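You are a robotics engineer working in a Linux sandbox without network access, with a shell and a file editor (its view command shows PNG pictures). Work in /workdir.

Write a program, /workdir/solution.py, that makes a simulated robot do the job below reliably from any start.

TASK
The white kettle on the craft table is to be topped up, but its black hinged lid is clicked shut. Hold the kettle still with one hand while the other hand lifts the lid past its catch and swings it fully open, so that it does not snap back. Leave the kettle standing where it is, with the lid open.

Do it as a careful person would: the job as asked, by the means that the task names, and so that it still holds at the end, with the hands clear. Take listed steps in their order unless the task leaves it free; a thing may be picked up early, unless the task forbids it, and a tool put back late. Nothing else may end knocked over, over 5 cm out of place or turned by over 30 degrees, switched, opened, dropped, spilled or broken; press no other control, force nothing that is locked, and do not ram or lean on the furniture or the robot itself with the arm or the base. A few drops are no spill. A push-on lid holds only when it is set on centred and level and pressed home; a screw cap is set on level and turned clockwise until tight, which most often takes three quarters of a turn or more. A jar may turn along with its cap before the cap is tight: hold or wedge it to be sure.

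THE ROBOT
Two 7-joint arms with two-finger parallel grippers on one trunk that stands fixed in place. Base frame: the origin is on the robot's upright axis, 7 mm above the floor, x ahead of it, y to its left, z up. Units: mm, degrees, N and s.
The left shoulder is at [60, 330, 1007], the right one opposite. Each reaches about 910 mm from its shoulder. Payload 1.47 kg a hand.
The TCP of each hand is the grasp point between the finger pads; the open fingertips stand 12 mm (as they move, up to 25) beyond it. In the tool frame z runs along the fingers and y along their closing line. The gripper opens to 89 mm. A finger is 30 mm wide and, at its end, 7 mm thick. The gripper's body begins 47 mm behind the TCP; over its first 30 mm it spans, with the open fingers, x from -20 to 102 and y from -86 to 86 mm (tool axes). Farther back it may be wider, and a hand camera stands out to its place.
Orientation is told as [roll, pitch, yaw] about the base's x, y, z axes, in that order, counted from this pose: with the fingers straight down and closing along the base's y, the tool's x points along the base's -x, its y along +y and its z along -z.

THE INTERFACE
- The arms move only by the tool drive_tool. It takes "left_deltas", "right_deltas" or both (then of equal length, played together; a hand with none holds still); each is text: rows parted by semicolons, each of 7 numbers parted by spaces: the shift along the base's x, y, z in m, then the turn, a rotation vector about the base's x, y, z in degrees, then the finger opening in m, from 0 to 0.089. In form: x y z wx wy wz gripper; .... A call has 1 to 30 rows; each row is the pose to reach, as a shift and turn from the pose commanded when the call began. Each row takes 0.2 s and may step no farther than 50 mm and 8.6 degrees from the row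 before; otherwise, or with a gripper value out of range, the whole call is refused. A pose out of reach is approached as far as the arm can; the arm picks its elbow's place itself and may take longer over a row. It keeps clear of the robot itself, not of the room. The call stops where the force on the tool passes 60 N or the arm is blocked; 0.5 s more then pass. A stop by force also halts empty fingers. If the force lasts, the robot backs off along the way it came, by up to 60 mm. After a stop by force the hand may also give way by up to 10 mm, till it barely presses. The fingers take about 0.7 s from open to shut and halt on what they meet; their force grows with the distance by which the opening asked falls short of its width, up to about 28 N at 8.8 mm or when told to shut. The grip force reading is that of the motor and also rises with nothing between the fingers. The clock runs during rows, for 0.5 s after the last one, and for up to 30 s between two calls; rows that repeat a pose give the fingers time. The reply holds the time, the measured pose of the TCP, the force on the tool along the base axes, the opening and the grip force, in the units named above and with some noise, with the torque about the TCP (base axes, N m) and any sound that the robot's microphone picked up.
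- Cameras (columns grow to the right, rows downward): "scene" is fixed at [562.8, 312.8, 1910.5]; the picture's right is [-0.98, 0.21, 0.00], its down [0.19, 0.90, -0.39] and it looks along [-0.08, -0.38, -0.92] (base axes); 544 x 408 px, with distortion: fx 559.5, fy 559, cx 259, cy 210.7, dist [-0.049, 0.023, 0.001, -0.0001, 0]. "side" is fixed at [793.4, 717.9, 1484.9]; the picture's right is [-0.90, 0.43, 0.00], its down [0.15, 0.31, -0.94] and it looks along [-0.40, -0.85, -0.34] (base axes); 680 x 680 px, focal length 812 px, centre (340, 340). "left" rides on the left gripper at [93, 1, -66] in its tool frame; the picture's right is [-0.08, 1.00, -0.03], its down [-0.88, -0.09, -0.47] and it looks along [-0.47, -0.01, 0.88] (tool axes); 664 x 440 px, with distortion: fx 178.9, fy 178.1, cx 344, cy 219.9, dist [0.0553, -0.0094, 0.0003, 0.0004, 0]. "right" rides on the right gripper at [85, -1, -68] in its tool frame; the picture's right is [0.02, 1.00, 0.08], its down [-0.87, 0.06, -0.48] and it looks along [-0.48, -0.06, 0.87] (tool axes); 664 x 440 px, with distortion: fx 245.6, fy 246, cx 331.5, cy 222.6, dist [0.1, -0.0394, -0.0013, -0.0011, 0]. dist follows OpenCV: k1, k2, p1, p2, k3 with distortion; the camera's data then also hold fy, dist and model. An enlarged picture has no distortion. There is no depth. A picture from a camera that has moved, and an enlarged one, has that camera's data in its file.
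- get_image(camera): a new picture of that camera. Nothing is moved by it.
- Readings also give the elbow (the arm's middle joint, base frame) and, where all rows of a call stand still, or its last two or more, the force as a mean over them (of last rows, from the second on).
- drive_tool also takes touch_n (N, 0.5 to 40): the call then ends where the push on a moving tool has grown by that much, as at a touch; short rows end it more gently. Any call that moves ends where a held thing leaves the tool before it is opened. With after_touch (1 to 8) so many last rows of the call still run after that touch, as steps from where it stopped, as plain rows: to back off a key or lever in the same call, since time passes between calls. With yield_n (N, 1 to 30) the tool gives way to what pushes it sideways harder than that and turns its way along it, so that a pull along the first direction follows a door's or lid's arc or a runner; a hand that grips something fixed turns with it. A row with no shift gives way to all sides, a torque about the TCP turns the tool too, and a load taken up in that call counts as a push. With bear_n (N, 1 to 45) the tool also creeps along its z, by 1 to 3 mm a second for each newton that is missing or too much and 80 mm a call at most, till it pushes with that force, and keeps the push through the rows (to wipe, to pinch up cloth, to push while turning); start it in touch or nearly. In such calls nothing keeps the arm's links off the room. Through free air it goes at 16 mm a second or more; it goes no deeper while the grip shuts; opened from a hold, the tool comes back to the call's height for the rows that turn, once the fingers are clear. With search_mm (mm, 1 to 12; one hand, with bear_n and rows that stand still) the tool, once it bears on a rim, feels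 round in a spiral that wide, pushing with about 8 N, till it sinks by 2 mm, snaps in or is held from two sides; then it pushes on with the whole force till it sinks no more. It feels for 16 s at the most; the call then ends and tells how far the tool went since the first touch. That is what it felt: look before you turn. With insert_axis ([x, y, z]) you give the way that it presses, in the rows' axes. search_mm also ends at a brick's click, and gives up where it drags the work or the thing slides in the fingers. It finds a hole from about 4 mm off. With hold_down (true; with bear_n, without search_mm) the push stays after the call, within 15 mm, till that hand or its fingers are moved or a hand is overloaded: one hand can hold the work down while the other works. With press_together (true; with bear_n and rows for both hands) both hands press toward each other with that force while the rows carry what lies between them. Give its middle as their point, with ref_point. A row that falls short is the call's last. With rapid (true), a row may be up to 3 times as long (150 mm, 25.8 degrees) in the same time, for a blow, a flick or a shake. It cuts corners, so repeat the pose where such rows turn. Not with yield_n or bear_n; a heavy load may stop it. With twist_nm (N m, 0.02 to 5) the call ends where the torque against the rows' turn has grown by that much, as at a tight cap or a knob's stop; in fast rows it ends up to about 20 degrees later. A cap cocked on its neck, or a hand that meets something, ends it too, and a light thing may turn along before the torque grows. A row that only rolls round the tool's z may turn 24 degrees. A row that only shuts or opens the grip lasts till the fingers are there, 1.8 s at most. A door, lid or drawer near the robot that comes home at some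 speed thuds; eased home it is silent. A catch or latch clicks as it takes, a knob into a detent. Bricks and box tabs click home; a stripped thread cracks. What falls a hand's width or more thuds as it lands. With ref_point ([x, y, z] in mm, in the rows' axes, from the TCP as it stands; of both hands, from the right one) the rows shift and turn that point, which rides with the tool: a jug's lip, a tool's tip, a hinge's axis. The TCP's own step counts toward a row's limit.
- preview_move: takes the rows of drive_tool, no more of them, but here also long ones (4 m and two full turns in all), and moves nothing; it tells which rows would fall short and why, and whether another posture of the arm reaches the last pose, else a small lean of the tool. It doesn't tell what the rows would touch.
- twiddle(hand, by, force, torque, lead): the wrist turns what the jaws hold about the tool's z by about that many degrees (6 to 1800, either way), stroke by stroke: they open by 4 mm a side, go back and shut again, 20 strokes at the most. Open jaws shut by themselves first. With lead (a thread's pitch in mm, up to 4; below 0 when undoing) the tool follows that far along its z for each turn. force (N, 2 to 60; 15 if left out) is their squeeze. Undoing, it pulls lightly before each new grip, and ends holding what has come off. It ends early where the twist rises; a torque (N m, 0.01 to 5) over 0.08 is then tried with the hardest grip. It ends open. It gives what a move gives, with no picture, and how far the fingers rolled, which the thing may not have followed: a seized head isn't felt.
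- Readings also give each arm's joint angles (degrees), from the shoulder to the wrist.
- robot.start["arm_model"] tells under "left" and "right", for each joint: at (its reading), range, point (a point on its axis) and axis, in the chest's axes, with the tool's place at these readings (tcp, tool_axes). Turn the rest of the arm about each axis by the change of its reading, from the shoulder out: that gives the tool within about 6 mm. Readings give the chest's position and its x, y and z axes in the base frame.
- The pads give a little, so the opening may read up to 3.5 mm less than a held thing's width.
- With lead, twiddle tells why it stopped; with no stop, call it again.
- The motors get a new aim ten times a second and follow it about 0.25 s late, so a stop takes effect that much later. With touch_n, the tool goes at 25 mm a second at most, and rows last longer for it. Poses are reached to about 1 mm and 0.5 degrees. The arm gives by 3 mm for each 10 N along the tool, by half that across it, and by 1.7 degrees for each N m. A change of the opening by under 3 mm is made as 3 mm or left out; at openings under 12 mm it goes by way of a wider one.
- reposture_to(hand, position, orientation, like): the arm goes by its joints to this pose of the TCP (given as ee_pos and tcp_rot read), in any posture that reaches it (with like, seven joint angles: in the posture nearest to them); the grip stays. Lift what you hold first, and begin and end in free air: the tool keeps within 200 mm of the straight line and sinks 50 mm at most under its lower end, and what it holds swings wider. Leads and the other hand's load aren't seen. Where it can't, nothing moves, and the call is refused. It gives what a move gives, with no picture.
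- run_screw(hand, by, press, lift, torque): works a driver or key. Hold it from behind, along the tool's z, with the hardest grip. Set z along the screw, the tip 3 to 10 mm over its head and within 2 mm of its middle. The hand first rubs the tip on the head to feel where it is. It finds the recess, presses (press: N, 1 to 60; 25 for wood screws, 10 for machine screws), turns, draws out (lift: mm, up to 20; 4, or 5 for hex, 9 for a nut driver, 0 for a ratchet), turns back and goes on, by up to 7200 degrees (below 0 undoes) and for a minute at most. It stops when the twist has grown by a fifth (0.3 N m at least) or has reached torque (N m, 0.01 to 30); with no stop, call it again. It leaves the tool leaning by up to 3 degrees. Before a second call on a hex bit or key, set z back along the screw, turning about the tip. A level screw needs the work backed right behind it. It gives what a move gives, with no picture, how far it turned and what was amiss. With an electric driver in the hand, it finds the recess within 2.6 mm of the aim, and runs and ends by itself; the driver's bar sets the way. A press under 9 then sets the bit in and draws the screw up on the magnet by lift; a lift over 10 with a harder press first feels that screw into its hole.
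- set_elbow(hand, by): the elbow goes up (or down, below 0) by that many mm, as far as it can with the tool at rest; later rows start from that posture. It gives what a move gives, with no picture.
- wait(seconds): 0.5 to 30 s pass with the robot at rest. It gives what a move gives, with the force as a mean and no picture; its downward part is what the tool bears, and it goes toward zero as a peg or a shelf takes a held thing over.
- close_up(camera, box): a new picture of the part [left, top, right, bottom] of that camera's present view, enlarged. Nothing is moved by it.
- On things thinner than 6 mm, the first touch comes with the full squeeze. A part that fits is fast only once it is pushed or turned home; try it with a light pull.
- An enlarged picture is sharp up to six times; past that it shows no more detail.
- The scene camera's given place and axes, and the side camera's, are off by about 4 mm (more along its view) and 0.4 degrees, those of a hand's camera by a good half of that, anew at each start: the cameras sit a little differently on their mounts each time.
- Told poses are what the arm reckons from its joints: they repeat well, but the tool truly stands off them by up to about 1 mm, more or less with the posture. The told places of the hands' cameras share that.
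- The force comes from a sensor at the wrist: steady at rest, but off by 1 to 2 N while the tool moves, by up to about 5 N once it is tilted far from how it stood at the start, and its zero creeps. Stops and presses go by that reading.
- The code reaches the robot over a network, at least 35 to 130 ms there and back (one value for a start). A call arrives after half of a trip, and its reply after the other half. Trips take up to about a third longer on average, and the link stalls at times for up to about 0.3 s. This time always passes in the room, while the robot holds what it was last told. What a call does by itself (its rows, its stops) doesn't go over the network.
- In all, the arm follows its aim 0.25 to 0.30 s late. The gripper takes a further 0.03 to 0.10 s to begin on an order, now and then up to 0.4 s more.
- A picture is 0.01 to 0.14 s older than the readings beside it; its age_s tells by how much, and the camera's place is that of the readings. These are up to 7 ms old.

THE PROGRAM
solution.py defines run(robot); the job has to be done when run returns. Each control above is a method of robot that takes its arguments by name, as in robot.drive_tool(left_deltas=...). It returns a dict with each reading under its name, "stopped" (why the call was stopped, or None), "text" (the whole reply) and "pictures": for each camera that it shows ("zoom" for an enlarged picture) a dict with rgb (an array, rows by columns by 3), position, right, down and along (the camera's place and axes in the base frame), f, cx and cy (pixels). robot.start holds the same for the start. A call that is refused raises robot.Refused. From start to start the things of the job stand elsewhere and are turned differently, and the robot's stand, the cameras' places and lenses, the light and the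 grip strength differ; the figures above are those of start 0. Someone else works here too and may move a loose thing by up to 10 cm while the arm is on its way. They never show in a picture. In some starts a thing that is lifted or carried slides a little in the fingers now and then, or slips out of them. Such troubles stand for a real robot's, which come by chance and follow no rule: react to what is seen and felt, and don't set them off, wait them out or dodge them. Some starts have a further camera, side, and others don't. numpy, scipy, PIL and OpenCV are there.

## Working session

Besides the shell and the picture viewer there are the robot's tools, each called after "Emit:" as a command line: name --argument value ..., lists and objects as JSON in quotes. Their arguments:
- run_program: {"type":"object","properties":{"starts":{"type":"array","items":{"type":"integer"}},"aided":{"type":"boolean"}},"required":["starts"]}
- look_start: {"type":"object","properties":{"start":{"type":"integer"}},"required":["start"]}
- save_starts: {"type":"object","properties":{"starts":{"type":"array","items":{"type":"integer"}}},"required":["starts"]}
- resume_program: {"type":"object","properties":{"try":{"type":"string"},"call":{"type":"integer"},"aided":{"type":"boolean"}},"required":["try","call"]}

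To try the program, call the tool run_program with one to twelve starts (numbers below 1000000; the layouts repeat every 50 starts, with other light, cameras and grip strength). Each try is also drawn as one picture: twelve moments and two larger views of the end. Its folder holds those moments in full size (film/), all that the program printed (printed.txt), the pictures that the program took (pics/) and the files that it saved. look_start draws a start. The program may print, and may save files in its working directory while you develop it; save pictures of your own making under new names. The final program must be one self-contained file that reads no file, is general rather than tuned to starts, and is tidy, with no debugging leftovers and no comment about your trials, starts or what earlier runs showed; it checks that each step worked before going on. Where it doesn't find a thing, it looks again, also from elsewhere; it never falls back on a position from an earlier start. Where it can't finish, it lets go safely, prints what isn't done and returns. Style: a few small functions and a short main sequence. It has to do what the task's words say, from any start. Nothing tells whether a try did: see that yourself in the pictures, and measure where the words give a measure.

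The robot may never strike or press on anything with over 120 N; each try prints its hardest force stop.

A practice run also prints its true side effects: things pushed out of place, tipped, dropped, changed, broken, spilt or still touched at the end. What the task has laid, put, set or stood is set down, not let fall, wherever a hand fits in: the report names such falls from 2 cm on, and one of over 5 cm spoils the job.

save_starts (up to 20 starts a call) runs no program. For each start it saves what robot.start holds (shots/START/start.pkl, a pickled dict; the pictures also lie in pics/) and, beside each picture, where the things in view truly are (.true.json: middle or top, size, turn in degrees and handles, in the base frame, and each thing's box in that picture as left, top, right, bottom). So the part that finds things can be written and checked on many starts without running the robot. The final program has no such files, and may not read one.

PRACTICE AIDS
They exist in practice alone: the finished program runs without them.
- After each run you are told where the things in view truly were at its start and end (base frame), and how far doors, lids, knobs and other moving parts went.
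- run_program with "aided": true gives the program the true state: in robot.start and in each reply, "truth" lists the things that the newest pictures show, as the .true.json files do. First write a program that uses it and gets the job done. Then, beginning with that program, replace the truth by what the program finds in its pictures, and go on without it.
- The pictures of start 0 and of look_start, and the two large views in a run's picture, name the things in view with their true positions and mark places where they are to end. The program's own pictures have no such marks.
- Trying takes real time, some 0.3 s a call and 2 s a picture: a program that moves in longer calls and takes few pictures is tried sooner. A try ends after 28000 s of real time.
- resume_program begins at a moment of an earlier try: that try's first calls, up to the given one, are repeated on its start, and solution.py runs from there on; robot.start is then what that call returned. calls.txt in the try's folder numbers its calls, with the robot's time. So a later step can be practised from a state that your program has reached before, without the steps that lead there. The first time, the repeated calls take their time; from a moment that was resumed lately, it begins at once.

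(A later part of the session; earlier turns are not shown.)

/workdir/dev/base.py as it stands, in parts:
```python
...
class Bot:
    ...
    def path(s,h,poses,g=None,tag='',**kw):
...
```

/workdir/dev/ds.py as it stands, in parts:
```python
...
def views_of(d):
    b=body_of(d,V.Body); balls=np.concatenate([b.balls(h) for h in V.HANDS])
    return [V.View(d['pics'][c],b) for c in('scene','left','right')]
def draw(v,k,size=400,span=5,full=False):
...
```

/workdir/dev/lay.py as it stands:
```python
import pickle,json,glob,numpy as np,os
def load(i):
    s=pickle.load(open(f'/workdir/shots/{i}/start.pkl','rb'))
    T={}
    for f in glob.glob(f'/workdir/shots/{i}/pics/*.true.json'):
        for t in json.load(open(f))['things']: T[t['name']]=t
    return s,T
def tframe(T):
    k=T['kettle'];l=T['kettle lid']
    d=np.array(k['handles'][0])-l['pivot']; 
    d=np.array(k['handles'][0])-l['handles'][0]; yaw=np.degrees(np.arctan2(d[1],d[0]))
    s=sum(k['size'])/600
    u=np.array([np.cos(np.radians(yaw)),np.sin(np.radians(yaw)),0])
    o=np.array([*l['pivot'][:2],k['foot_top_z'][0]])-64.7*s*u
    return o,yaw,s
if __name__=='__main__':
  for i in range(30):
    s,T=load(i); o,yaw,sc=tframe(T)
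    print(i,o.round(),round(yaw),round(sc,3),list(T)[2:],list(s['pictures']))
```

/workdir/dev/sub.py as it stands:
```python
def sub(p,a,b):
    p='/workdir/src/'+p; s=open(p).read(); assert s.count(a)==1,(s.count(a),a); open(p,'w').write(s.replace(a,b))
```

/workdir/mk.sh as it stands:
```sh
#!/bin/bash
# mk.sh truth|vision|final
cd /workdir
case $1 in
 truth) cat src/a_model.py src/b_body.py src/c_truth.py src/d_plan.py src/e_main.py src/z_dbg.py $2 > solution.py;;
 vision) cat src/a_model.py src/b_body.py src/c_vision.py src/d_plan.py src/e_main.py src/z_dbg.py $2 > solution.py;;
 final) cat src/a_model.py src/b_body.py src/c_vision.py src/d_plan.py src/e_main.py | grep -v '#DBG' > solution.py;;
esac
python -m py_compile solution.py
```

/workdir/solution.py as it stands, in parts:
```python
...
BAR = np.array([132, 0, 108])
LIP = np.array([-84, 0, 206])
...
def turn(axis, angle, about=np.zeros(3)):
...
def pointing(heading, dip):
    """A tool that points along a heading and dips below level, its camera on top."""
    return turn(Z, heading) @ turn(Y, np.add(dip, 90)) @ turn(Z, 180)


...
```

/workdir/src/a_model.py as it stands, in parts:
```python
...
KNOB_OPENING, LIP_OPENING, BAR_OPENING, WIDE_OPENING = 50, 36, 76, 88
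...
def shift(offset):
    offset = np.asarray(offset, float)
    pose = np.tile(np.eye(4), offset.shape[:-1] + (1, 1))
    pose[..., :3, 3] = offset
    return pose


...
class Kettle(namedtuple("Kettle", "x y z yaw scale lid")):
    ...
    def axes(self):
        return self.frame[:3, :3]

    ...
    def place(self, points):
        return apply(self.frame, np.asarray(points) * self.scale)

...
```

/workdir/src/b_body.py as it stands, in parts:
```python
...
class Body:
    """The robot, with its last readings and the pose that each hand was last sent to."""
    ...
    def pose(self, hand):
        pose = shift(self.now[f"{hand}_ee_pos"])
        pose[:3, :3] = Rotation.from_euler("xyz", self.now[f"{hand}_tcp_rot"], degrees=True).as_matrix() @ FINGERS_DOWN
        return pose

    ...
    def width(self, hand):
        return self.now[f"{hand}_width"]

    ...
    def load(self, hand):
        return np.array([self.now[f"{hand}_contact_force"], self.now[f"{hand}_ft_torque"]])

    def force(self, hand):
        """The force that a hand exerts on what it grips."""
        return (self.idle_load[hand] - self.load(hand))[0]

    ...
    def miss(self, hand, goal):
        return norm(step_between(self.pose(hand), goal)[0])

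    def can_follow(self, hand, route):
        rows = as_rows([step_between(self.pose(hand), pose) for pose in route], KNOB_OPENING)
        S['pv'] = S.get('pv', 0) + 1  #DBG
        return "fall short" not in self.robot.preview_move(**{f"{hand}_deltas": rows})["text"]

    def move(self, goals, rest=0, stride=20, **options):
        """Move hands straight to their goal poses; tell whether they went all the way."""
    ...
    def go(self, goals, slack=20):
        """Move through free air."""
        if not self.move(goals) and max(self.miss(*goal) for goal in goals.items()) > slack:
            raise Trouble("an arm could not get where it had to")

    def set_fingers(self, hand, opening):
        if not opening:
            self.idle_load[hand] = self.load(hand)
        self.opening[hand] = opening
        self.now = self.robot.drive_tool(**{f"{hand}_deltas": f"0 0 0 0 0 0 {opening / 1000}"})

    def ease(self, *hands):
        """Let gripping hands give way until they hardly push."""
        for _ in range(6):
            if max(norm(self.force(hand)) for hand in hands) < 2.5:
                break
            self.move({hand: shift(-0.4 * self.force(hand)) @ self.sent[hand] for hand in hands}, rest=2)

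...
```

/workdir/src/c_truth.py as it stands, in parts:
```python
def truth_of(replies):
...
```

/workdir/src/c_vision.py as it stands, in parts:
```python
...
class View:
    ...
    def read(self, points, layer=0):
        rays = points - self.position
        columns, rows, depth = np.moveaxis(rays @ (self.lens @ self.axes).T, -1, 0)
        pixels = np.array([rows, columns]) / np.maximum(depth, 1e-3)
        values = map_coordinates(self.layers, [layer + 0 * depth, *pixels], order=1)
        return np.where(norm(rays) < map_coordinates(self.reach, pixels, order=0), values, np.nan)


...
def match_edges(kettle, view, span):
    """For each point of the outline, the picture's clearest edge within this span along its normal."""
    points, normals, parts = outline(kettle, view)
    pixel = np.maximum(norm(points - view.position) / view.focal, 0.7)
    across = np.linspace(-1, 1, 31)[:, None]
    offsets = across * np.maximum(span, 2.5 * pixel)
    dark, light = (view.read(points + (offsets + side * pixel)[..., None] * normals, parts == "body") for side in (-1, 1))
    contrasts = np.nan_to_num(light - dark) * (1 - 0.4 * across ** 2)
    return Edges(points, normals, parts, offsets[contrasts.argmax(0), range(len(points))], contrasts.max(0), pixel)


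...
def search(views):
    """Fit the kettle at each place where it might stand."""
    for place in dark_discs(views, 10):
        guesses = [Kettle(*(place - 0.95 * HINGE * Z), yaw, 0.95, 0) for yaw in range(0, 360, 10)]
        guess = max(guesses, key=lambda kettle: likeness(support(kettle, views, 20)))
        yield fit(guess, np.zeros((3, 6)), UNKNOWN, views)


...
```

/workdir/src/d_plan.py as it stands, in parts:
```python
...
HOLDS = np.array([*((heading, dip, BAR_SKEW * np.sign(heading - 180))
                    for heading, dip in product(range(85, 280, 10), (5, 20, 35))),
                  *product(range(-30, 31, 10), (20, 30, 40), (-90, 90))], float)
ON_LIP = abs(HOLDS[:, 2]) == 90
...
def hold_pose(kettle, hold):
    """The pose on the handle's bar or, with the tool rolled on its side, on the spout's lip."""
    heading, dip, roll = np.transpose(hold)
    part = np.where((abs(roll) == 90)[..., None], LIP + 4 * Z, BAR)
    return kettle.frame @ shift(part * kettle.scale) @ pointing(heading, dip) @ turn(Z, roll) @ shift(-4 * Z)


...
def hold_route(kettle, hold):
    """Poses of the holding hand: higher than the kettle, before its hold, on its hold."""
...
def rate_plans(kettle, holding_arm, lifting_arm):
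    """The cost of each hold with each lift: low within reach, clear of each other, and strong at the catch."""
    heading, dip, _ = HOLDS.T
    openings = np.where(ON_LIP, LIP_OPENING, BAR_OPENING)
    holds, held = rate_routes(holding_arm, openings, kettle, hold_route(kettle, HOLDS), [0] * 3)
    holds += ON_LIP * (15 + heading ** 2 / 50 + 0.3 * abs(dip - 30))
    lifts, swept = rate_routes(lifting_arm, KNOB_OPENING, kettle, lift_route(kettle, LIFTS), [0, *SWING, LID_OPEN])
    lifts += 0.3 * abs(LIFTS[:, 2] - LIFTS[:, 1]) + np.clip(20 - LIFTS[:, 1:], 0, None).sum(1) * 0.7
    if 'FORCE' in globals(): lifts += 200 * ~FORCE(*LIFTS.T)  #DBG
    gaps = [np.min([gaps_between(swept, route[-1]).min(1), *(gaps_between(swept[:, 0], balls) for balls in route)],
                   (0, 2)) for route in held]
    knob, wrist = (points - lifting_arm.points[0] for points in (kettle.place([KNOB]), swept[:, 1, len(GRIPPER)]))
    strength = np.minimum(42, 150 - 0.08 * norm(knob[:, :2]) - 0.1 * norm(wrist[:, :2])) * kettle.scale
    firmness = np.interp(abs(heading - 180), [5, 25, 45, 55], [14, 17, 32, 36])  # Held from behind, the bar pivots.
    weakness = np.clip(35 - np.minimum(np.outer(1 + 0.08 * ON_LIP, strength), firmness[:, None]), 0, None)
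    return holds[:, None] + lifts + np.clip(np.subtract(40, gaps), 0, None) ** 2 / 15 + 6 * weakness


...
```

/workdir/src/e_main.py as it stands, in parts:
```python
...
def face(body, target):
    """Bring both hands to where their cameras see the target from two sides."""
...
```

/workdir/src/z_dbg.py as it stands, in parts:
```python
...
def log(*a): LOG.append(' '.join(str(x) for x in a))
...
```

Emit:
run_program --starts '[150,152,155,156,161,162,165,166,167,168,169,170]'

```text
start 150: the program ran to its end; ended at 92 s after 57 calls; force stops 0; side effects: none; picture: runs/037_start150/film.png
truly, at the start (base frame, mm): kettle middle [618.0, 120.0, 998.0], turned 6.0 degrees; kettle lid middle [589.0, 118.0, 1104.0], turned to -0.0 degrees (shut 0.0, open 82.0)
truly, at the end (base frame, mm): kettle middle [620.0, 119.0, 998.0], turned 6.0 degrees; kettle lid middle [643.0, 122.0, 1165.0], turned to 82.0 degrees (shut 0.0, open 82.0); kettle switch middle [656.0, 21.0, 919.0], turned to 0.0 degrees (shut 0.0, open 14.0); wide flat glue brush middle [833.0, 229.0, 902.0], turned 6.0 degrees; round paint brush middle [964.0, -82.0, 903.0], turned -10.0 degrees; dark blue felt squeegee middle [958.0, -186.0, 898.0], turned -143.0 degrees; steel teaspoon middle [1061.0, -65.0, 971.0], turned -126.0 degrees; white tea mug middle [1089.0, -55.0, 958.0], turned -112.0 degrees; paint stir stick middle [1047.0, 49.0, 897.0], turned -116.0 degrees
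truly, parts that move: kettle lid turns from 0 (shut) to 82 (open) degrees: -0 at the start, -0 to 82 on the way, 82 at the end; kettle switch turns from 0 (shut) to 14 (open) degrees: -0 at the start, -0 to -0 on the way, 0 at the end
The kettle stands with its lid fully open.
{'see': [81, 82, 80, 78, 81, 81], 'pv': 2, 'plan': ['l[265  5 36][105 20  5]c49'], 'w': [46.0, 24.8], 'touch': -4.7, 'str': 41, 'tau': 0.82, 'stop': 82, 'lid': 78.0}

start 152: the program ran to its end; ended at 85 s after 58 calls; force stops 0; side effects: none; picture: runs/037_start152/film.png
truly, at the start (base frame, mm): kettle middle [747.0, -199.0, 1006.0], turned -86.0 degrees; kettle lid middle [745.0, -170.0, 1112.0], turned to -0.0 degrees (shut 0.0, open 82.0)
truly, at the end (base frame, mm): kettle middle [747.0, -198.0, 1006.0], turned -86.0 degrees; kettle lid middle [750.0, -220.0, 1172.0], turned to 81.7 degrees (shut 0.0, open 82.0); kettle switch middle [648.0, -231.0, 927.0], turned to 0.0 degrees (shut 0.0, open 14.0); dark blue felt squeegee middle [876.0, -364.0, 906.0], turned -141.0 degrees; wide flat glue brush middle [875.0, 37.0, 910.0], turned 46.0 degrees; round paint brush middle [945.0, -288.0, 911.0], turned -23.0 degrees; craft heat tool middle [957.0, -585.0, 931.0], turned 174.0 degrees; paint stir stick middle [1011.0, -211.0, 906.0], turned -61.0 degrees; steel teaspoon middle [1070.0, -313.0, 979.0], turned -110.0 degrees; white tea mug middle [1094.0, -296.0, 966.0], turned -96.0 degrees
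truly, parts that move: kettle lid turns from 0 (shut) to 82 (open) degrees: -0 at the start, -0 to 82 on the way, 81.7 at the end; kettle switch turns from 0 (shut) to 14 (open) degrees: 0 at the start, 0 to 0 on the way, 0 at the end; heat tool switch slides from 0 (shut) to 9 (open) mm: 0 at the start, 0 to 0 on the way, 0 at the end
The kettle stands with its lid fully open.
{'see': [88, 82, 75, 78, 83, 82], 'pv': 2, 'plan': ['l[ 20 30 -90][135 50 50]c25'], 'w': [12.2, 24.5], 'touch': -2.6, 'str': 38, 'tau': 0.56, 'stop': 82, 'lid': 80.5}

start 155: the program ran to its end; ended at 146 s after 85 calls; force stops 0; side effects: none; picture: runs/037_start155/film.png
truly, at the start (base frame, mm): kettle middle [612.0, 131.0, 908.0], turned 79.0 degrees; kettle lid middle [606.0, 105.0, 1002.0], turned to -0.0 degrees (shut 0.0, open 82.0)
truly, at the end (base frame, mm): kettle middle [615.0, 141.0, 908.0], turned 81.0 degrees; kettle lid middle [618.0, 162.0, 1056.0], turned to 82.0 degrees (shut 0.0, open 82.0); kettle switch middle [708.0, 149.0, 837.0], turned to 0.0 degrees (shut 0.0, open 14.0); wide flat glue brush middle [789.0, 116.0, 822.0], turned 80.0 degrees
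truly, parts that move: kettle lid turns from 0 (shut) to 82 (open) degrees: -0 at the start, -0 to 82 on the way, 82 at the end; kettle switch turns from 0 (shut) to 14 (open) degrees: 0 at the start, 0 to 0 on the way, 0 at the end
This attempt failed: the right hand's fingers missed their hold
The kettle stands with its lid fully open.
{'see': [87, 88, 56, 89, 86, 81, 79, 74, 79], 'pv': 4, 'plan': ['r[-10 40 90][210 50 50]c24', 'l[235  5 36][300 35  5]c47'], 'w': [9.7, 42.1, 22.1], '!!': 1, 'touch': -1.6, 'str': 35, 'tau': 0.29, 'stop': 84, 'lid': 77.2}

start 156: the program ran to its end; ended at 94 s after 59 calls; force stops 0; side effects: none; picture: runs/037_start156/film.png
truly, at the start (base frame, mm): kettle middle [616.0, -127.0, 892.0], turned -127.0 degrees; kettle lid middle [632.0, -107.0, 985.0], turned to -0.0 degrees (shut 0.0, open 82.0); kettle switch middle [532.0, -91.0, 822.0], turned to -0.0 degrees (shut 0.0, open 14.0)
truly, at the end (base frame, mm): kettle middle [616.0, -126.0, 892.0], turned -129.0 degrees; kettle lid middle [603.0, -142.0, 1038.0], turned to 82.0 degrees (shut 0.0, open 82.0); kettle switch middle [532.0, -87.0, 822.0], turned to 0.0 degrees (shut 0.0, open 14.0); dark blue felt squeegee middle [837.0, -410.0, 804.0], turned -132.0 degrees; round paint brush middle [872.0, -329.0, 809.0], turned -21.0 degrees; wide flat glue brush middle [863.0, -90.0, 808.0], turned 23.0 degrees; white tea mug middle [982.0, -332.0, 856.0], turned -107.0 degrees; paint stir stick middle [948.0, -257.0, 804.0], turned -105.0 degrees
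truly, parts that move: kettle lid turns from 0 (shut) to 82 (open) degrees: -0 at the start, -0 to 82 on the way, 82 at the end; kettle switch turns from 0 (shut) to 14 (open) degrees: -0 at the start, -0 to -0 on the way, 0 at the end
The kettle stands with its lid fully open.
{'see': [87, 89, 85, 77, 74, 83], 'pv': 2, 'plan': ['r[235 35 36][45 20 20]c0'], 'w': [41.3, 21.6], 'touch': -2.0, 'str': 38, 'tau': 0.85, 'stop': 82, 'lid': 81.6}

start 161: the program ran to its end; ended at 94 s after 64 calls; force stops 0; side effects: none; picture: runs/037_start161/film.png
truly, at the start (base frame, mm): kettle middle [641.0, -173.0, 926.0], turned 176.0 degrees; kettle lid middle [668.0, -175.0, 1023.0], turned to -0.0 degrees (shut 0.0, open 82.0)
truly, at the end (base frame, mm): kettle middle [640.0, -173.0, 926.0], turned 175.0 degrees; kettle lid middle [619.0, -171.0, 1078.0], turned to 82.0 degrees (shut 0.0, open 82.0); kettle switch middle [624.0, -78.0, 852.0], turned to 0.0 degrees (shut 0.0, open 14.0)
truly, parts that move: kettle lid turns from 0 (shut) to 82 (open) degrees: -0 at the start, -0 to 82 on the way, 82 at the end; kettle switch turns from 0 (shut) to 14 (open) degrees: -0 at the start, -0 to -0 on the way, 0 at the end
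The kettle stands with its lid fully open.
{'see': [80, 88, 82, 76, 59, 80], 'pv': 2, 'plan': ['l[115 20 -36][165 65 95]c36'], 'w': [43.2, 22.7], 'touch': -5.2, 'str': 42, 'tau': 1.87, 'stop': 82, 'lid': 78.9}

start 162: the program ran to its end; ended at 86 s after 59 calls; force stops 0; side effects: none; picture: runs/037_start162/film.png
truly, at the start (base frame, mm): kettle middle [638.0, 255.0, 923.0], turned 42.0 degrees; kettle lid middle [618.0, 237.0, 1021.0], turned to -0.0 degrees (shut 0.0, open 82.0)
truly, at the end (base frame, mm): kettle middle [639.0, 255.0, 923.0], turned 43.0 degrees; kettle lid middle [654.0, 270.0, 1076.0], turned to 81.9 degrees (shut 0.0, open 82.0); kettle switch middle [719.0, 203.0, 850.0], turned to 0.0 degrees (shut 0.0, open 14.0); short speckled paper offcut middle [905.0, 531.0, 829.0], its own corners [[953.0, 507.0, 829.0], [874.0, 554.0, 829.0], [857.0, 553.0, 829.0], [948.0, 498.0, 829.0]], 100% lying open; wide flat glue brush middle [847.0, 152.0, 835.0], turned 65.0 degrees; sanding sponge middle [998.0, 486.0, 841.0]; thin paper offcut middle [1016.0, 528.0, 829.0], its own corners [[1034.0, 493.0, 829.0], [1071.0, 516.0, 829.0], [993.0, 548.0, 829.0], [935.0, 522.0, 829.0]], 100% lying open; round wooden cheese box middle [883.0, 733.0, 862.0], turned -87.0 degrees
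truly, parts that move: kettle lid turns from 0 (shut) to 82 (open) degrees: -0 at the start, -0 to 82 on the way, 81.9 at the end; kettle switch turns from 0 (shut) to 14 (open) degrees: 0 at the start, 0 to 0 on the way, 0 at the end
The kettle stands with its lid fully open.
{'see': [84, 81, 80, 83, 79, 83], 'pv': 2, 'plan': ['r[20 30 90][240 35 35]c41'], 'w': [9.1, 22.8], 'touch': -3.5, 'str': 41, 'tau': 1.18, 'stop': 80, 'lid': 82.2}

start 165: the program ran to its end; ended at 93 s after 58 calls; force stops 0; side effects: none; picture: runs/037_start165/film.png
truly, at the start (base frame, mm): kettle middle [635.0, 243.0, 1024.0], turned -177.0 degrees; kettle lid middle [664.0, 244.0, 1131.0], turned to -0.0 degrees (shut 0.0, open 82.0)
truly, at the end (base frame, mm): kettle middle [634.0, 243.0, 1024.0], turned -178.0 degrees; kettle lid middle [611.0, 242.0, 1193.0], turned to 81.9 degrees (shut 0.0, open 82.0); kettle switch middle [604.0, 345.0, 943.0], turned to 0.0 degrees (shut 0.0, open 14.0)
truly, parts that move: kettle lid turns from 0 (shut) to 82 (open) degrees: -0 at the start, -0 to 82 on the way, 81.9 at the end; kettle switch turns from 0 (shut) to 14 (open) degrees: -0 at the start, -0 to -0 on the way, 0 at the end
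The kettle stands with its lid fully open.
{'see': [83, 85, 79, 79, 80, 77], 'pv': 2, 'plan': ['r[255  5 36][195 65 80]c29'], 'w': [46.4, 25.1], 'touch': -7.5, 'str': 39, 'tau': 0.26, 'stop': 82, 'lid': 82.7}

start 166: the program ran to its end; ended at 96 s after 66 calls; force stops 0; side effects: none; picture: runs/037_start166/film.png
truly, at the start (base frame, mm): kettle middle [627.0, -106.0, 927.0], turned -33.0 degrees; kettle lid middle [605.0, -91.0, 1024.0], turned to -0.0 degrees (shut 0.0, open 82.0)
truly, at the end (base frame, mm): kettle middle [626.0, -106.0, 927.0], turned -33.0 degrees; kettle lid middle [644.0, -117.0, 1079.0], turned to 81.7 degrees (shut 0.0, open 82.0); kettle switch middle [594.0, -195.0, 855.0], turned to 0.0 degrees (shut 0.0, open 14.0); dark blue felt squeegee middle [880.0, -179.0, 836.0], turned -152.0 degrees; round paint brush middle [918.0, -105.0, 840.0], turned -11.0 degrees; heat tool switch middle [1003.0, -370.0, 887.0], slid to 0.0 (shut 0.0, open 9.0); craft heat tool middle [981.0, -371.0, 858.0], turned -175.0 degrees
truly, parts that move: kettle lid turns from 0 (shut) to 82 (open) degrees: -0 at the start, -0 to 82 on the way, 81.7 at the end; kettle switch turns from 0 (shut) to 14 (open) degrees: -0 at the start, -0 to -0 on the way, 0 at the end; heat tool switch slides from 0 (shut) to 9 (open) mm: 0 at the start, 0 to 0 on the way, 0 at the end
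The kettle stands with its lid fully open.
{'see': [84, 85, 80, 79, 79, 82], 'pv': 2, 'plan': ['l[-20 20 -90][105 20 20]c53'], 'w': [8.8, 22.8], 'touch': -3.4, 'str': 38, 'tau': 2.28, 'stop': 78, 'lid': 84.2}

start 167: the program ran to its end; ended at 94 s after 61 calls; force stops 0; side effects: none; picture: runs/037_start167/film.png
truly, at the start (base frame, mm): kettle middle [581.0, -20.0, 887.0], turned 94.0 degrees; kettle lid middle [582.0, -46.0, 979.0], turned to -0.0 degrees (shut 0.0, open 82.0)
truly, at the end (base frame, mm): kettle middle [582.0, -18.0, 887.0], turned 94.0 degrees; kettle lid middle [580.0, 2.0, 1032.0], turned to 81.7 degrees (shut 0.0, open 82.0); kettle switch middle [669.0, 10.0, 817.0], turned to 0.0 degrees (shut 0.0, open 14.0); wide flat glue brush middle [755.0, 121.0, 802.0], turned 70.0 degrees
truly, parts that move: kettle lid turns from 0 (shut) to 82 (open) degrees: -0 at the start, -0 to 82 on the way, 81.7 at the end; kettle switch turns from 0 (shut) to 14 (open) degrees: -0 at the start, -0 to -0 on the way, 0 at the end
The kettle stands with its lid fully open.
{'see': [88, 87, 75, 70, 85, 82], 'pv': 2, 'plan': ['r[245  5 36][210 65 80]c5'], 'w': [42.0, 21.6], 'touch': -3.9, 'str': 40, 'tau': 0.67, 'stop': 84, 'lid': 80.7}

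start 168: the program ran to its end; ended at 89 s after 65 calls; force stops 0; side effects: none; picture: runs/037_start168/film.png
truly, at the start (base frame, mm): kettle middle [598.0, 17.0, 906.0], turned 70.0 degrees; kettle lid middle [589.0, -8.0, 1002.0], turned to -0.0 degrees (shut 0.0, open 82.0)
truly, at the end (base frame, mm): kettle middle [599.0, 14.0, 906.0], turned 70.0 degrees; kettle lid middle [605.0, 34.0, 1057.0], turned to 82.0 degrees (shut 0.0, open 82.0); kettle switch middle [693.0, 4.0, 834.0], turned to 0.0 degrees (shut 0.0, open 14.0); wide flat glue brush middle [828.0, 192.0, 819.0], turned 90.0 degrees; dark blue felt squeegee middle [822.0, -239.0, 815.0], turned -89.0 degrees; round paint brush middle [887.0, -162.0, 820.0], turned -12.0 degrees; paint stir stick middle [908.0, -91.0, 814.0], turned -127.0 degrees; short speckled paper offcut middle [829.0, 507.0, 813.0], its own corners [[876.0, 485.0, 813.0], [797.0, 530.0, 813.0], [781.0, 528.0, 813.0], [871.0, 475.0, 813.0]], 100% lying open
truly, parts that move: kettle lid turns from 0 (shut) to 82 (open) degrees: -0 at the start, -0 to 82 on the way, 82 at the end; kettle switch turns from 0 (shut) to 14 (open) degrees: -0 at the start, -0 to -0 on the way, 0 at the end
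The kettle stands with its lid fully open.
{'see': [86, 83, 74, 68, 68, 71], 'pv': 3, 'plan': ['r[10 40 90][210 50 50]c24'], 'w': [13.6, 22.4], 'touch': -4.3, 'str': 40, 'tau': 1.71, 'stop': 84, 'lid': 79.9}

start 169: the program ran to its end; ended at 84 s after 57 calls; force stops 0; side effects: none; picture: runs/037_start169/film.png
truly, at the start (base frame, mm): kettle middle [689.0, -211.0, 1015.0], turned -21.0 degrees; kettle lid middle [661.0, -199.0, 1122.0], turned to -0.0 degrees (shut 0.0, open 82.0)
truly, at the end (base frame, mm): kettle middle [689.0, -210.0, 1015.0], turned -21.0 degrees; kettle lid middle [711.0, -218.0, 1184.0], turned to 81.9 degrees (shut 0.0, open 82.0); kettle switch middle [675.0, -315.0, 934.0], turned to 0.0 degrees (shut 0.0, open 14.0); dark blue felt squeegee middle [904.0, -356.0, 914.0], turned -130.0 degrees; round paint brush middle [975.0, -252.0, 919.0], turned -20.0 degrees; craft heat tool middle [996.0, -555.0, 938.0], turned 175.0 degrees; paint stir stick middle [1020.0, -187.0, 913.0], turned -132.0 degrees; steel teaspoon middle [1102.0, -276.0, 987.0], turned -109.0 degrees; heat tool plug middle [864.0, -751.0, 988.0], turned 175.0 degrees
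truly, parts that move: kettle lid turns from 0 (shut) to 82 (open) degrees: -0 at the start, -0 to 82 on the way, 81.9 at the end; kettle switch turns from 0 (shut) to 14 (open) degrees: -0 at the start, -0 to -0 on the way, 0 at the end
The kettle stands with its lid fully open.
{'see': [79, 81, 77, 78, 78, 78], 'pv': 2, 'plan': ['l[-20 30 -90][105 20  5]c50'], 'w': [12.2, 25.1], 'touch': -3.9, 'str': 46, 'tau': 0.99, 'stop': 82, 'lid': 84.2}

start 170: the program ran to its end; ended at 87 s after 62 calls; force stops 0; side effects: none; picture: runs/037_start170/film.png
truly, at the start (base frame, mm): kettle middle [675.0, 13.0, 1009.0], turned -17.0 degrees; kettle lid middle [647.0, 22.0, 1116.0], turned to -0.0 degrees (shut 0.0, open 82.0)
truly, at the end (base frame, mm): kettle middle [674.0, 12.0, 1009.0], turned -17.0 degrees; kettle lid middle [697.0, 6.0, 1177.0], turned to 81.7 degrees (shut 0.0, open 82.0); kettle switch middle [669.0, -94.0, 928.0], turned to 0.0 degrees (shut 0.0, open 14.0); round paint brush middle [986.0, -250.0, 913.0], turned -19.0 degrees; dark blue felt squeegee middle [970.0, -344.0, 908.0], turned -148.0 degrees; wide flat glue brush middle [970.0, 86.0, 911.0], turned -12.0 degrees
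truly, parts that move: kettle lid turns from 0 (shut) to 82 (open) degrees: -0 at the start, -0 to 82 on the way, 81.7 at the end; kettle switch turns from 0 (shut) to 14 (open) degrees: -0 at the start, -0 to -0 on the way, 0 at the end
The kettle stands with its lid fully open.
{'see': [77, 84, 77, 78, 78, 79], 'pv': 2, 'plan': ['l[20 30 90][105 20 20]c38'], 'w': [9.2, 25.1], 'touch': -5.4, 'str': 43, 'tau': 1.73, 'stop': 80, 'lid': 84.8}
```

```bash
cd /workdir && head -26 runs/037_start155/log.txt | cut -c1-200; cat > dev/v8.py <<'EOF'
from ds import *
import re
run=sys.argv[1]; ns=[int(a) for a in sys.argv[2:]]
seen=[l for l in open(f'/workdir/runs/{run}/log.txt') if l.startswith('seen')]
rows=[]
for n in ns:
    d=pickle.load(open(f'/workdir/runs/{run}/u{n}.pkl','rb')); vs=views_of(d)
    m=re.match(r'seen \[(.*?)\] (\S+)',seen[n-1]); k=V.Kettle(*map(float,m[1].split()))._replace(scale=float(m[2]))
    rows.append(np.hstack([draw(v,k) for v in vs]))
cv2.imwrite('/workdir/dev/o.png',np.vstack(rows))
EOF
cd dev; python v8.py 037_start155 2 3
```

```text
seen [608.1 101.3 812.5  78.8   0.9   0. ] 0.9047411990780494 [77.5 90.2 94.6  0. ] [81.4 90.9 94.9 15.2]
posture left [ 16 -20 -28 128  55  63 -98] [ 16 -20 -28 128  55  63 -98] 
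posture right [ 19  -1 -12 111  65  64 -99] [ 23  -1 -16 111  65  64 -99] 
seen [604.8 101.9 815.4  78.8   0.9   0. ] 0.898039204288918 [83.4 86.5 93.1  0. ] [74.2 83.  92.1 15.3]
   raw 26.2 r [ 560.3  -46.1 1085.9] goal 1084.8 F [0.2 0.  0.1] T [-0.1  0.3  0.3] l [ 587.   134.7 1121. ] goal 1121.4 F [ 0.  -0.2  0.6] T [0.8 0.1 0.1] 
   raw 28.0 r [ 561.7  -46.7 1070.6] goal 1070.8 F [ 0.2 -0.1  0. ] T [0.1 0.2 0.4] 
seen [603.9 101.7 815.7  79.6   0.9   0. ] 0.8981610878628485 [75.5  0.  91.5  0. ] [50.7  0.  91.7 10.5]
   raw 34.8 r [ 588.9   25.3 1006.7] goal 1006.9 F [ 0.1 -0.1  0. ] T [0.1 0.  0.3] 
grip right 9.7 27.7 [1.6 1.7 6.9]
   raw 37.3 r [ 588.6   21.2 1012.8] goal 1009.1 F [-2.3 -3.8  4.5] T [ 1.5 -3.1  1.1] 
   raw 38.5 r [ 588.    19.6 1014.2] goal 1010.9 F [-0.6 -3.9  4.5] T [ 0.1 -0.3 -0.2] 
   raw 39.9 r [ 587.1   19.7 1014.4] goal 1012.7 F [ 0.3 -0.1  0.8] T [ 0.  -0.1  0.1] STOP
  !! 39.9 {'right': (1.8, [29, 10, -2, 111, 64, 35, 0])} stopped in row 3 (right hand): the held thing left the tool; the commanded pose is now the measured one
   raw 42.8 r [ 561.   -46.6 1070.2] goal 1070.8 F [-0.1 -0.1  0.1] T [ 0.  -0.1  0. ] 
   raw 43.6 r [ 561.6  -46.3 1085. ] goal 1084.8 F [ 0.1 -0.1 -0.2] T [ 0.2 -0.1  0.1] 
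   raw 46.3 l [ 586.5  135.4 1236.3] goal 1237.0 F [ 0.  -0.4  0.3] T [0.9 0.  0.2] r [ 561.4  -46.2 1266.6] goal 1266.8 F [ 0.2 -0.1  0.1] T [-0.1  0.2  0.2] 
posture left [  81  -32  -40   95  -21  108 -142] [  79  -31  -39   96  -20  108 -143] 
posture right [  41  -11    4   83    0  108 -134] [  40  -11    5   83    1  108 -134] 
seen [611.1 110.1 812.6  80.3   0.9   0. ] 0.904530217130797 [82.  90.1 94.3  0. ] [80.5 91.2 94.4 14.8]
posture left [ 16 -20 -29 128  54  63 -98] [ 16 -20 -29 128  55  63 -98] 
posture right [ 19   0 -11 110  65  63 -99] [ 22   0 -14 110  65  63 -99] 
seen [607.9 110.6 815.3  80.4   0.9   0. ] 0.898227608736385 [82.6 84.4 91.9  0. ] [67.9 80.1 91.8 14.3]
   raw 81.4 l [ 554.3  300.  1085.6] goal 1084.8 F [-0.1  1.6 -0.7] T [-0.8 -0.8 -1.5] r [ 539.7   74.2 1106. ] goal 1105.9 F [0.3 0.  0.2] T [-0.1  0.5  0.2] 
   raw 91.0 l [553.1 300.1 920.5] goal 921.4 F [-0.3  1.8 -0.8] T [-0.9 -0.8 -1.6] 
seen [607.9 110.1 815.   80.5   0.9   0. ] 0.8970285647287366 [70.4 84.9 88.9  0. ] [55.5 87.4 88.5 12.4]
   raw 97.9 l [624.4 229.6 912.1] goal 912.3 F [-0.4  1.9 -0.7] T [-0.8 -0.8 -1.5] 
```

View /workdir/dev/o.png

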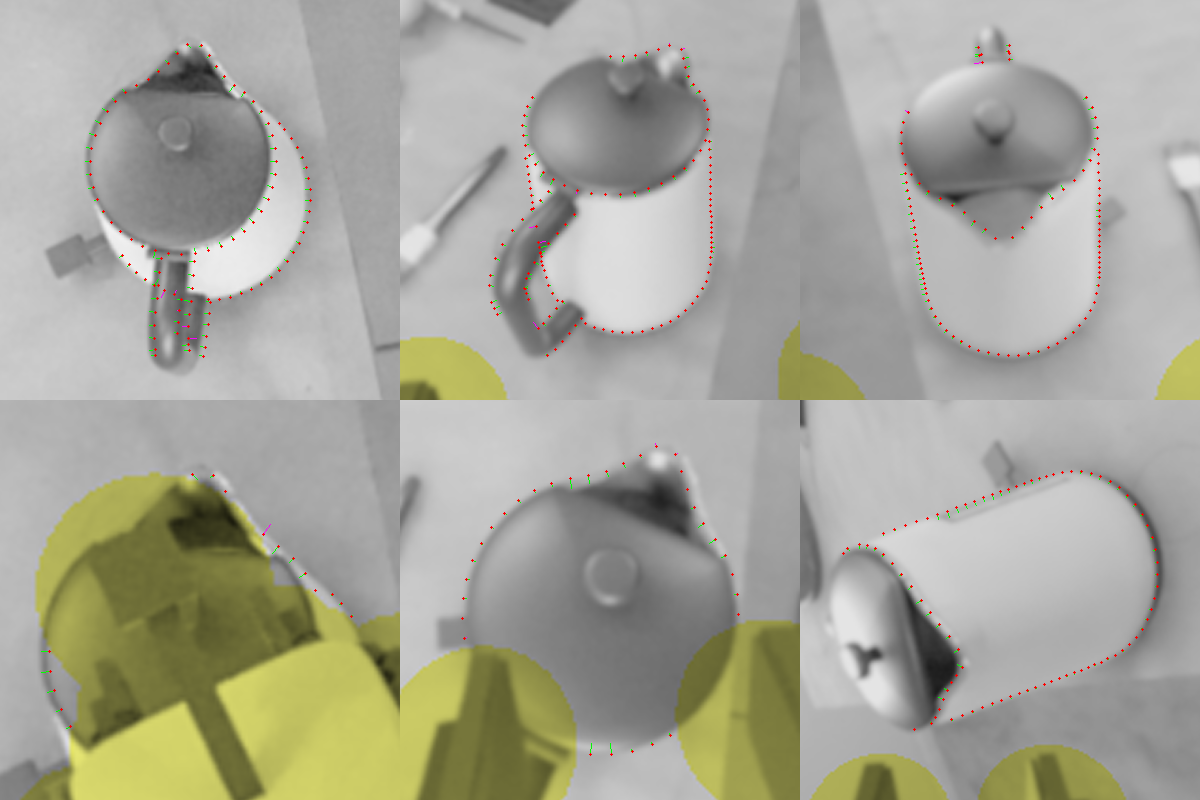

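```bash
cd /workdir && python - <<'EOF'
import glob,re
R=[]
for r in sorted(glob.glob('runs/0[23]*')):
    try: p=open(r+'/printed.txt').read(); L=open(r+'/log.txt').read().split('\n')
    except: continue
    m=re.search(r"'plan': \['([lr])\[(.*?)\]",p)
    if not m: continue
    h=list(map(int,m[2].split()))
    if abs(h[2])!=90: continue
    g=[l for l in L if l.startswith('grip')][0]
    u=[l for l in L if l.startswith(' u')]
    i=next((i for i,l in enumerate(L) if l.startswith(' s')),0)
    u=[l for l in L[:i] if l.startswith(' u')]
    R.append((h[1],abs(h[0]),r[5:],g[5:],u[0].split()[-1] if u else '',u[-1].split()[-1] if u else ''))
for x in sorted(R): print(*x)
EOF
```

```text
20 20 033_start66 left 8.7 20.2 [-0.7  1.4 -3.2] 8.4 8.0
20 20 035_start66 left 8.4 20.8 [-0.5 -0.4 -1.2] 8.4 8.0
20 20 037_start166 left 8.8 28.1 [-0.  -0.4 -1.6] 8.4 8.0
30 20 029_start8 left 11.2 23.8 [ 0.4 -0.4 -0.6]  
30 20 030_start0 right 12.4 28.0 [-0.5 -2.7  0.3] 12.4 12.0
30 20 030_start12 right 10.8 28.2 [ 0.4  0.2 -0.5] 10.4 10.4
30 20 030_start2 left 10.9 28.0 [0.4 0.1 0.1] 9.9 9.5
30 20 030_start20 left 11.5 28.0 [-0.4 -0.7  0.5] 11.3 11.3
30 20 030_start22 right 12.4 27.6 [2.3 2.5 0.5] 11.9 10.8
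30 20 030_start5 right 9.5 27.7 [1.  0.2 0.4] 8.7 8.4
30 20 031_start53 left 10.8 25.8 [-0.2 -0.7  1.2] 10.3 9.7
30 20 031_start58 left 12.4 27.8 [ 0.2 -0.1 -0.2] 11.5 11.5
30 20 031_start60 left 12.0 24.9 [-0.  -0.1 -0.1] 11.6 11.2
30 20 032_start53 left 10.8 25.4 [-0.4  0.7  2. ] 10.3 10.3
30 20 033_start53 left 10.8 25.8 [-0.2 -1.1  1.8] 10.3 10.3
30 20 033_start69 left 12.0 27.6 [-0.4 -0.3  0.7] 10.9 9.5
30 20 033_start70 left 10.8 27.8 [-0.1 -0.   0.2] 8.8 8.8
30 20 035_start53 left 10.8 25.8 [-0.  -0.2  1. ] 10.3 10.3
30 20 035_start69 left 12.3 27.6 [0.2 0.3 0.5] 11.2 10.4
30 20 035_start70 left 11.2 28.1 [ 0.3 -0.2 -0. ] 9.9 9.2
30 20 036_start103 left 11.1 28.0 [0.3 0.6 1.7] 10.5 9.9
30 20 037_start152 left 12.2 22.0 [ 0.4 -2.   1.2] 11.9 11.5
30 20 037_start162 right 9.1 27.9 [ 0.2 -0.1 -0. ] 8.4 8.4
30 20 037_start169 left 12.2 24.5 [0.6 0.6 1.2] 10.6 10.3
30 20 037_start170 left 9.2 21.6 [-0.  -0.7  1.1] 8.9 8.2
40 10 030_start18 right 14.7 22.1 [-0.   3.9  0.9] 14.5 14.0
40 10 030_start24 left 8.8 20.1 [-0.8  2.1  1.2] 8.8 8.8
40 10 031_start51 right 13.1 27.7 [1.9 1.  2.6] 10.2 9.0
40 10 031_start54 left 15.1 28.4 [ 2.  -1.7  1.7] 13.9 13.9
40 10 031_start59 left 13.6 26.4 [ 2.1 -2.1  1.6] 13.6 13.1
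40 10 037_start155 right 9.7 27.7 [1.6 1.7 6.9] 39.6 40.5
40 10 037_start168 right 13.6 27.7 [1.3 2.7 1.1] 13.2 12.4
```

```bash
cd /workdir && cat src/c_truth.py; grep -n "def tframe" -A10 dev/lay.py
```

```text
def truth_of(replies):
    T={t['name']:t for r in replies for t in r['truth']}
    k=T['kettle'];l=T['kettle lid']
    d=np.array(k['handles'][0])-l['pivot']
    if l['now']<20: d=np.array(k['handles'][0])-l['handles'][0]
    yaw=np.degrees(np.arctan2(d[1],d[0])); yaw=k['yaw']+np.clip((yaw-k['yaw']+180)%360-180,-.4,.4)
    s=S.setdefault('_s',sum(k['size'])/600)
    o=np.array(l['pivot'])-turn(Z,yaw)[:3,:3]@HINGE*s
    return Kettle(*o,yaw,s,l['now'])
def find_kettle(body): return truth_of([body.robot.get_image(camera='scene')])
def locate(body,kettle=None):
    import pickle
    R={c:body.robot.get_image(camera=c) for c in('scene','left','right')}
    k=truth_of(R.values()); S['_n']=S.get('_n',0)+1
    pickle.dump(dict(pics={c:r['pictures'][c] for c,r in R.items()},k=tuple(k),now={a:v for a,v in body.now.items() if a not in('pictures','truth')},arm_model=body.robot.start['arm_model']),open(f'v{S["_n"]}.pkl','wb'))
    return k

8:def tframe(T):
9-    k=T['kettle'];l=T['kettle lid']
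10-    d=np.array(k['handles'][0])-l['pivot']; 
11-    d=np.array(k['handles'][0])-l['handles'][0]; yaw=np.degrees(np.arctan2(d[1],d[0]))
12-    s=sum(k['size'])/600
13-    u=np.array([np.cos(np.radians(yaw)),np.sin(np.radians(yaw)),0])
14-    o=np.array([*l['pivot'][:2],k['foot_top_z'][0]])-64.7*s*u
15-    return o,yaw,s
16-if __name__=='__main__':
17-  for i in range(30):
18-    s,T=load(i); o,yaw,sc=tframe(T)
```

```bash
cd /workdir && (sed -n 1,9p src/c_truth.py; cat <<'EOF'
TESTS=[(-20,30,0),(20,30,0),(-20,20,0),(0,20,0),(0,30,0),(-20,10,0),(-30,20,0),(-20,40,0),(-10,40,4),(-10,40,0),(-20,30,4),(-20,20,4)]
def run(robot):
    body=Body(robot); hand='right'
    def tr(): return truth_of([robot.get_image(camera='scene'),robot.get_image(camera=hand)])
    k=truth_of([robot.start]); face(body,k.place([150*Z])[0])
    body.opening[hand]=LIP_OPENING
    for h,d,deeper in TESTS:
        hold=np.array([h,d,90.]); a,b,p=hold_route(k,hold); p=p@shift(deeper*Z)
        if not body.can_follow(hand,[b,p]): print(h,d,'no reach'); continue
        body.go({hand:b}); body.go({hand:p@shift(-35*Z)})
        body.move({hand:p},rest=2,stride=2,touch_n=3); miss=body.miss(hand,p)
        body.set_fingers(hand,0); out=[body.width(hand),body.force(hand)@body.pose(hand)[:3,:3]]
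        body.ease(hand); out+=[body.width(hand)]; k1=tr()
        p0=body.sent[hand]
        for off in ([0,0,-6],[0,0,0],[-3,0,-6],[0,0,0]):
            if body.width(hand)>2:
                body.move({hand:shift(k.axes@off)@p0},rest=2); out+=[body.width(hand),(body.force(hand)@k.axes).round().astype(int)]
        body.set_fingers(hand,LIP_OPENING); body.move({hand:b})
        k2=tr(); print(h,d,deeper,f'miss {miss:.1f}',*out,'moved',((np.array(k1[:3])-k[:3])@k.axes).round(),((np.array(k2[:3])-k[:3])@k.axes).round()); k=k2
EOF
) > dev/t6.py && ./mk.sh vision dev/t6.py && echo built
```

```text
built
```

Emit:
run_program --starts '[155]' --aided true

```text
start 155: the program crashed; ended at 0 s after 0 calls; force stops 0; side effects: none; picture: runs/038_start155/film.png
truly, at the start (base frame, mm): kettle middle [612.0, 131.0, 908.0], turned 79.0 degrees; kettle lid middle [606.0, 105.0, 1002.0], turned to -0.0 degrees (shut 0.0, open 82.0)
truly, at the end (base frame, mm): kettle middle [612.0, 131.0, 908.0], turned 79.0 degrees; kettle lid middle [606.0, 105.0, 1002.0], turned to -0.0 degrees (shut 0.0, open 82.0)
truly, parts that move: kettle lid turns from 0 (shut) to 82 (open) degrees: -0 at the start, -0 to -0 on the way, -0 at the end
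Traceback (most recent call last):
  File "solution.py", line 888, in run
    k=truth_of([robot.start]); face(body,k.place([150*Z])[0])
                                         ^^^^^^^
AttributeError: 'NoneType' object has no attribute 'place'
```

```bash
cd /workdir && sed -i "s/^TESTS=/    return Kettle(*o,yaw,s,l['now'])\nTESTS=/" dev/t6.py && ./mk.sh vision dev/t6.py && sed -n 8,12p dev/t6.py
```

```text
    s=S.setdefault('_s',sum(k['size'])/600)
    o=np.array(l['pivot'])-turn(Z,yaw)[:3,:3]@HINGE*s
    return Kettle(*o,yaw,s,l['now'])
TESTS=[(-20,30,0),(20,30,0),(-20,20,0),(0,20,0),(0,30,0),(-20,10,0),(-30,20,0),(-20,40,0),(-10,40,4),(-10,40,0),(-20,30,4),(-20,20,4)]
def run(robot):
```

Emit:
run_program --starts '[155]' --aided true

```text
start 155: the program ran to its end; ended at 233 s after 192 calls; force stops 0; side effects: none; picture: runs/039_start155/film.png
truly, at the start (base frame, mm): kettle middle [612.0, 131.0, 908.0], turned 79.0 degrees; kettle lid middle [606.0, 105.0, 1002.0], turned to -0.0 degrees (shut 0.0, open 82.0)
truly, at the end (base frame, mm): kettle middle [620.0, 150.0, 908.0], turned 87.0 degrees; kettle lid middle [618.0, 124.0, 1002.0], turned to -0.0 degrees (shut 0.0, open 82.0); kettle switch middle [712.0, 167.0, 837.0], turned to 0.0 degrees (shut 0.0, open 14.0); wide flat glue brush middle [789.0, 116.0, 822.0], turned 80.0 degrees; dark blue felt squeegee middle [867.0, -209.0, 819.0], turned -102.0 degrees; round paint brush middle [912.0, -142.0, 823.0], turned -11.0 degrees; clear glue cup middle [969.0, 3.0, 845.0], turned -91.0 degrees
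truly, parts that move: kettle lid turns from 0 (shut) to 82 (open) degrees: -0 at the start, -0 to -0 on the way, -0 at the end; kettle switch turns from 0 (shut) to 14 (open) degrees: 0 at the start, 0 to 0 on the way, 0 at the end
-20 30 0 miss 0.7 9.9 [0.6 0.7 3.1] 9.9 9.9 [ 4 -3 -7] 9.7 [ 2 -1 -2] 9.7 [ 1 -1 -7] 9.7 [ 2  0 -2] moved [ 1. -1.  0.] [ 0. -0.  0.]
20 30 0 miss 0.6 10.3 [ 0.2 -0.1  0.1] 10.3 10.3 [ 3 -1 -6] 10.3 [0 0 0] 10.3 [-2  1 -5] 10.3 [ 1  0 -1] moved [1. 0. 0.] [0. 0. 0.]
-20 20 0 miss 0.6 8.5 [ 0.6  0.3 -1.3] 8.5 8.5 [ 2 -2 -3] 8.1 [-2  1  0] 8.5 [ 0 -2 -2] 8.1 [-1  1  0] moved [ 2. -2.  0.] [-1. -2.  0.]
0 20 0 miss 0.8 7.1 [ 0.4  0.9 -2.2] 7.1 7.1 [ 1 -2 -4] 7.1 [-2  0  0] 7.6 [-2 -3 -3] 7.1 [-2 -1  0] moved [ 2. -1.  0.] [-1.  0.  0.]
0 30 0 miss 0.4 7.6 [ 2.3  1.1 -1.4] 8.1 7.6 [ 1 -4 -6] 7.6 [-1 -2  0] 7.6 [-1 -4 -5] 7.6 [-1 -2  0] moved [ 5. -3.  0.] [ 3. -0.  0.]
-20 10 0 miss 1.0 5.5 [ 0.1  0.3 -2.4] 5.5 5.5 [ 2 -1 -2] 5.5 [-2  0  0] 5.5 [ 0 -2 -2] 5.3 [-3  1  5] moved [ 2. -2.  0.] [ 0. -2.  0.]
-30 20 0 miss 1.0 8.1 [ 0.6  0.  -0.7] 8.1 8.1 [ 2 -2 -4] 8.1 [0 0 0] 8.1 [ 1 -3 -3] 8.1 [0 0 1] moved [ 2. -2.  0.] [ 0. -1.  0.]
-20 40 0 miss 0.3 10.8 [0.7 1.2 5.7] 0.0 moved [ 8. -2.  0.] [ 8. -2.  0.]
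-10 40 4 miss 0.7 16.1 [1.6 1.7 2.2] 15.2 15.2 [ 2 -4 -6] 15.2 [ 0 -1  0] 15.2 [-3 -1 -5] 15.2 [ 0 -1  0] moved [ 0. -1.  0.] [0. 0. 0.]
-10 40 0 miss 0.5 10.3 [1.3 1.5 6.4] 0.0 moved [ 8. -2.  0.] [ 8. -2.  0.]
-20 30 4 miss 1.3 12.9 [0.3 1.2 2.6] 12.0 12.0 [ 3 -3 -8] 12.0 [ 2 -1 -2] 11.5 [ 0 -1 -8] 11.5 [ 2 -1 -2] moved [ 1. -1.  0.] [ 0. -1.  0.]
-20 20 4 miss 0.9 8.5 [0.3 0.1 1.5] 8.5 8.5 [ 3 -2 -7] 8.5 [1 0 0] 8.5 [ 2 -2 -5] 8.5 [ 2  0 -1] moved [ 4. -1.  0.] [ 3. -2.  0.]
```

```bash
cd /workdir && python - <<'EOF'
import sys; sys.path.insert(0,'dev')
from sub import sub
sub('d_plan.py','''    part = np.where((abs(roll) == 90)[..., None], LIP + 4 * Z, BAR)
    return kettle.frame @ shift(part * kettle.scale) @ pointing(heading, dip) @ turn(Z, roll) @ shift(-4 * Z)
''','''    on_lip = (abs(roll) == 90)[..., None]
    part = np.where(on_lip, LIP + 4 * Z, BAR)
    depth = np.where(on_lip, dip[..., None] / 5 - 8, -4)  # A steep pinch has to be deep, or the lip slides out.
    return kettle.frame @ shift(part * kettle.scale) @ pointing(heading, dip) @ turn(Z, roll) @ shift(depth * Z)
''')
sub('d_plan.py','0.3 * abs(dip - 30))','(dip - 26) ** 2 / 12)')
sub('c_vision.py','''    dark, light = (view.read(points + (offsets + side * pixel)[..., None] * normals, parts == "body") for side in (-1, 1))''','''    dark, light = (view.read(points + (offsets + side * pixel)[..., None] * normals, parts == "body")
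                   for side in (-1, 1))''')
EOF
./mk.sh vision && python - <<'EOF'
import solution as V, numpy as np
k=V.Kettle(0,0,0,0,1,0)
print(V.hold_pose(k,V.HOLDS[-1]), V.HOLDS[-1], V.hold_pose(k,V.HOLDS)[-1], V.hold_pose(k,V.HOLDS[0])[:3,3],sep='\n')
EOF
```

```text
[[  0.5  -0.6   0.7 -84. ]
 [ -0.9  -0.3   0.4   0. ]
 [  0.   -0.8  -0.6 210. ]
 [  0.    0.    0.    1. ]]
[30. 40. 90.]
[[  0.5  -0.6   0.7 -84. ]
 [ -0.9  -0.3   0.4   0. ]
 [  0.   -0.8  -0.6 210. ]
 [  0.    0.    0.    1. ]]
[131.7  -4.  108.3]
```

```bash
cd /workdir && cat > dev/t7.py <<'EOF'
HOLDS=HOLDS[HOLDS[:,1]==40]; ON_LIP=abs(HOLDS[:,2])==90
EOF
./mk.sh vision dev/t7.py && echo built
```

```text
built
```

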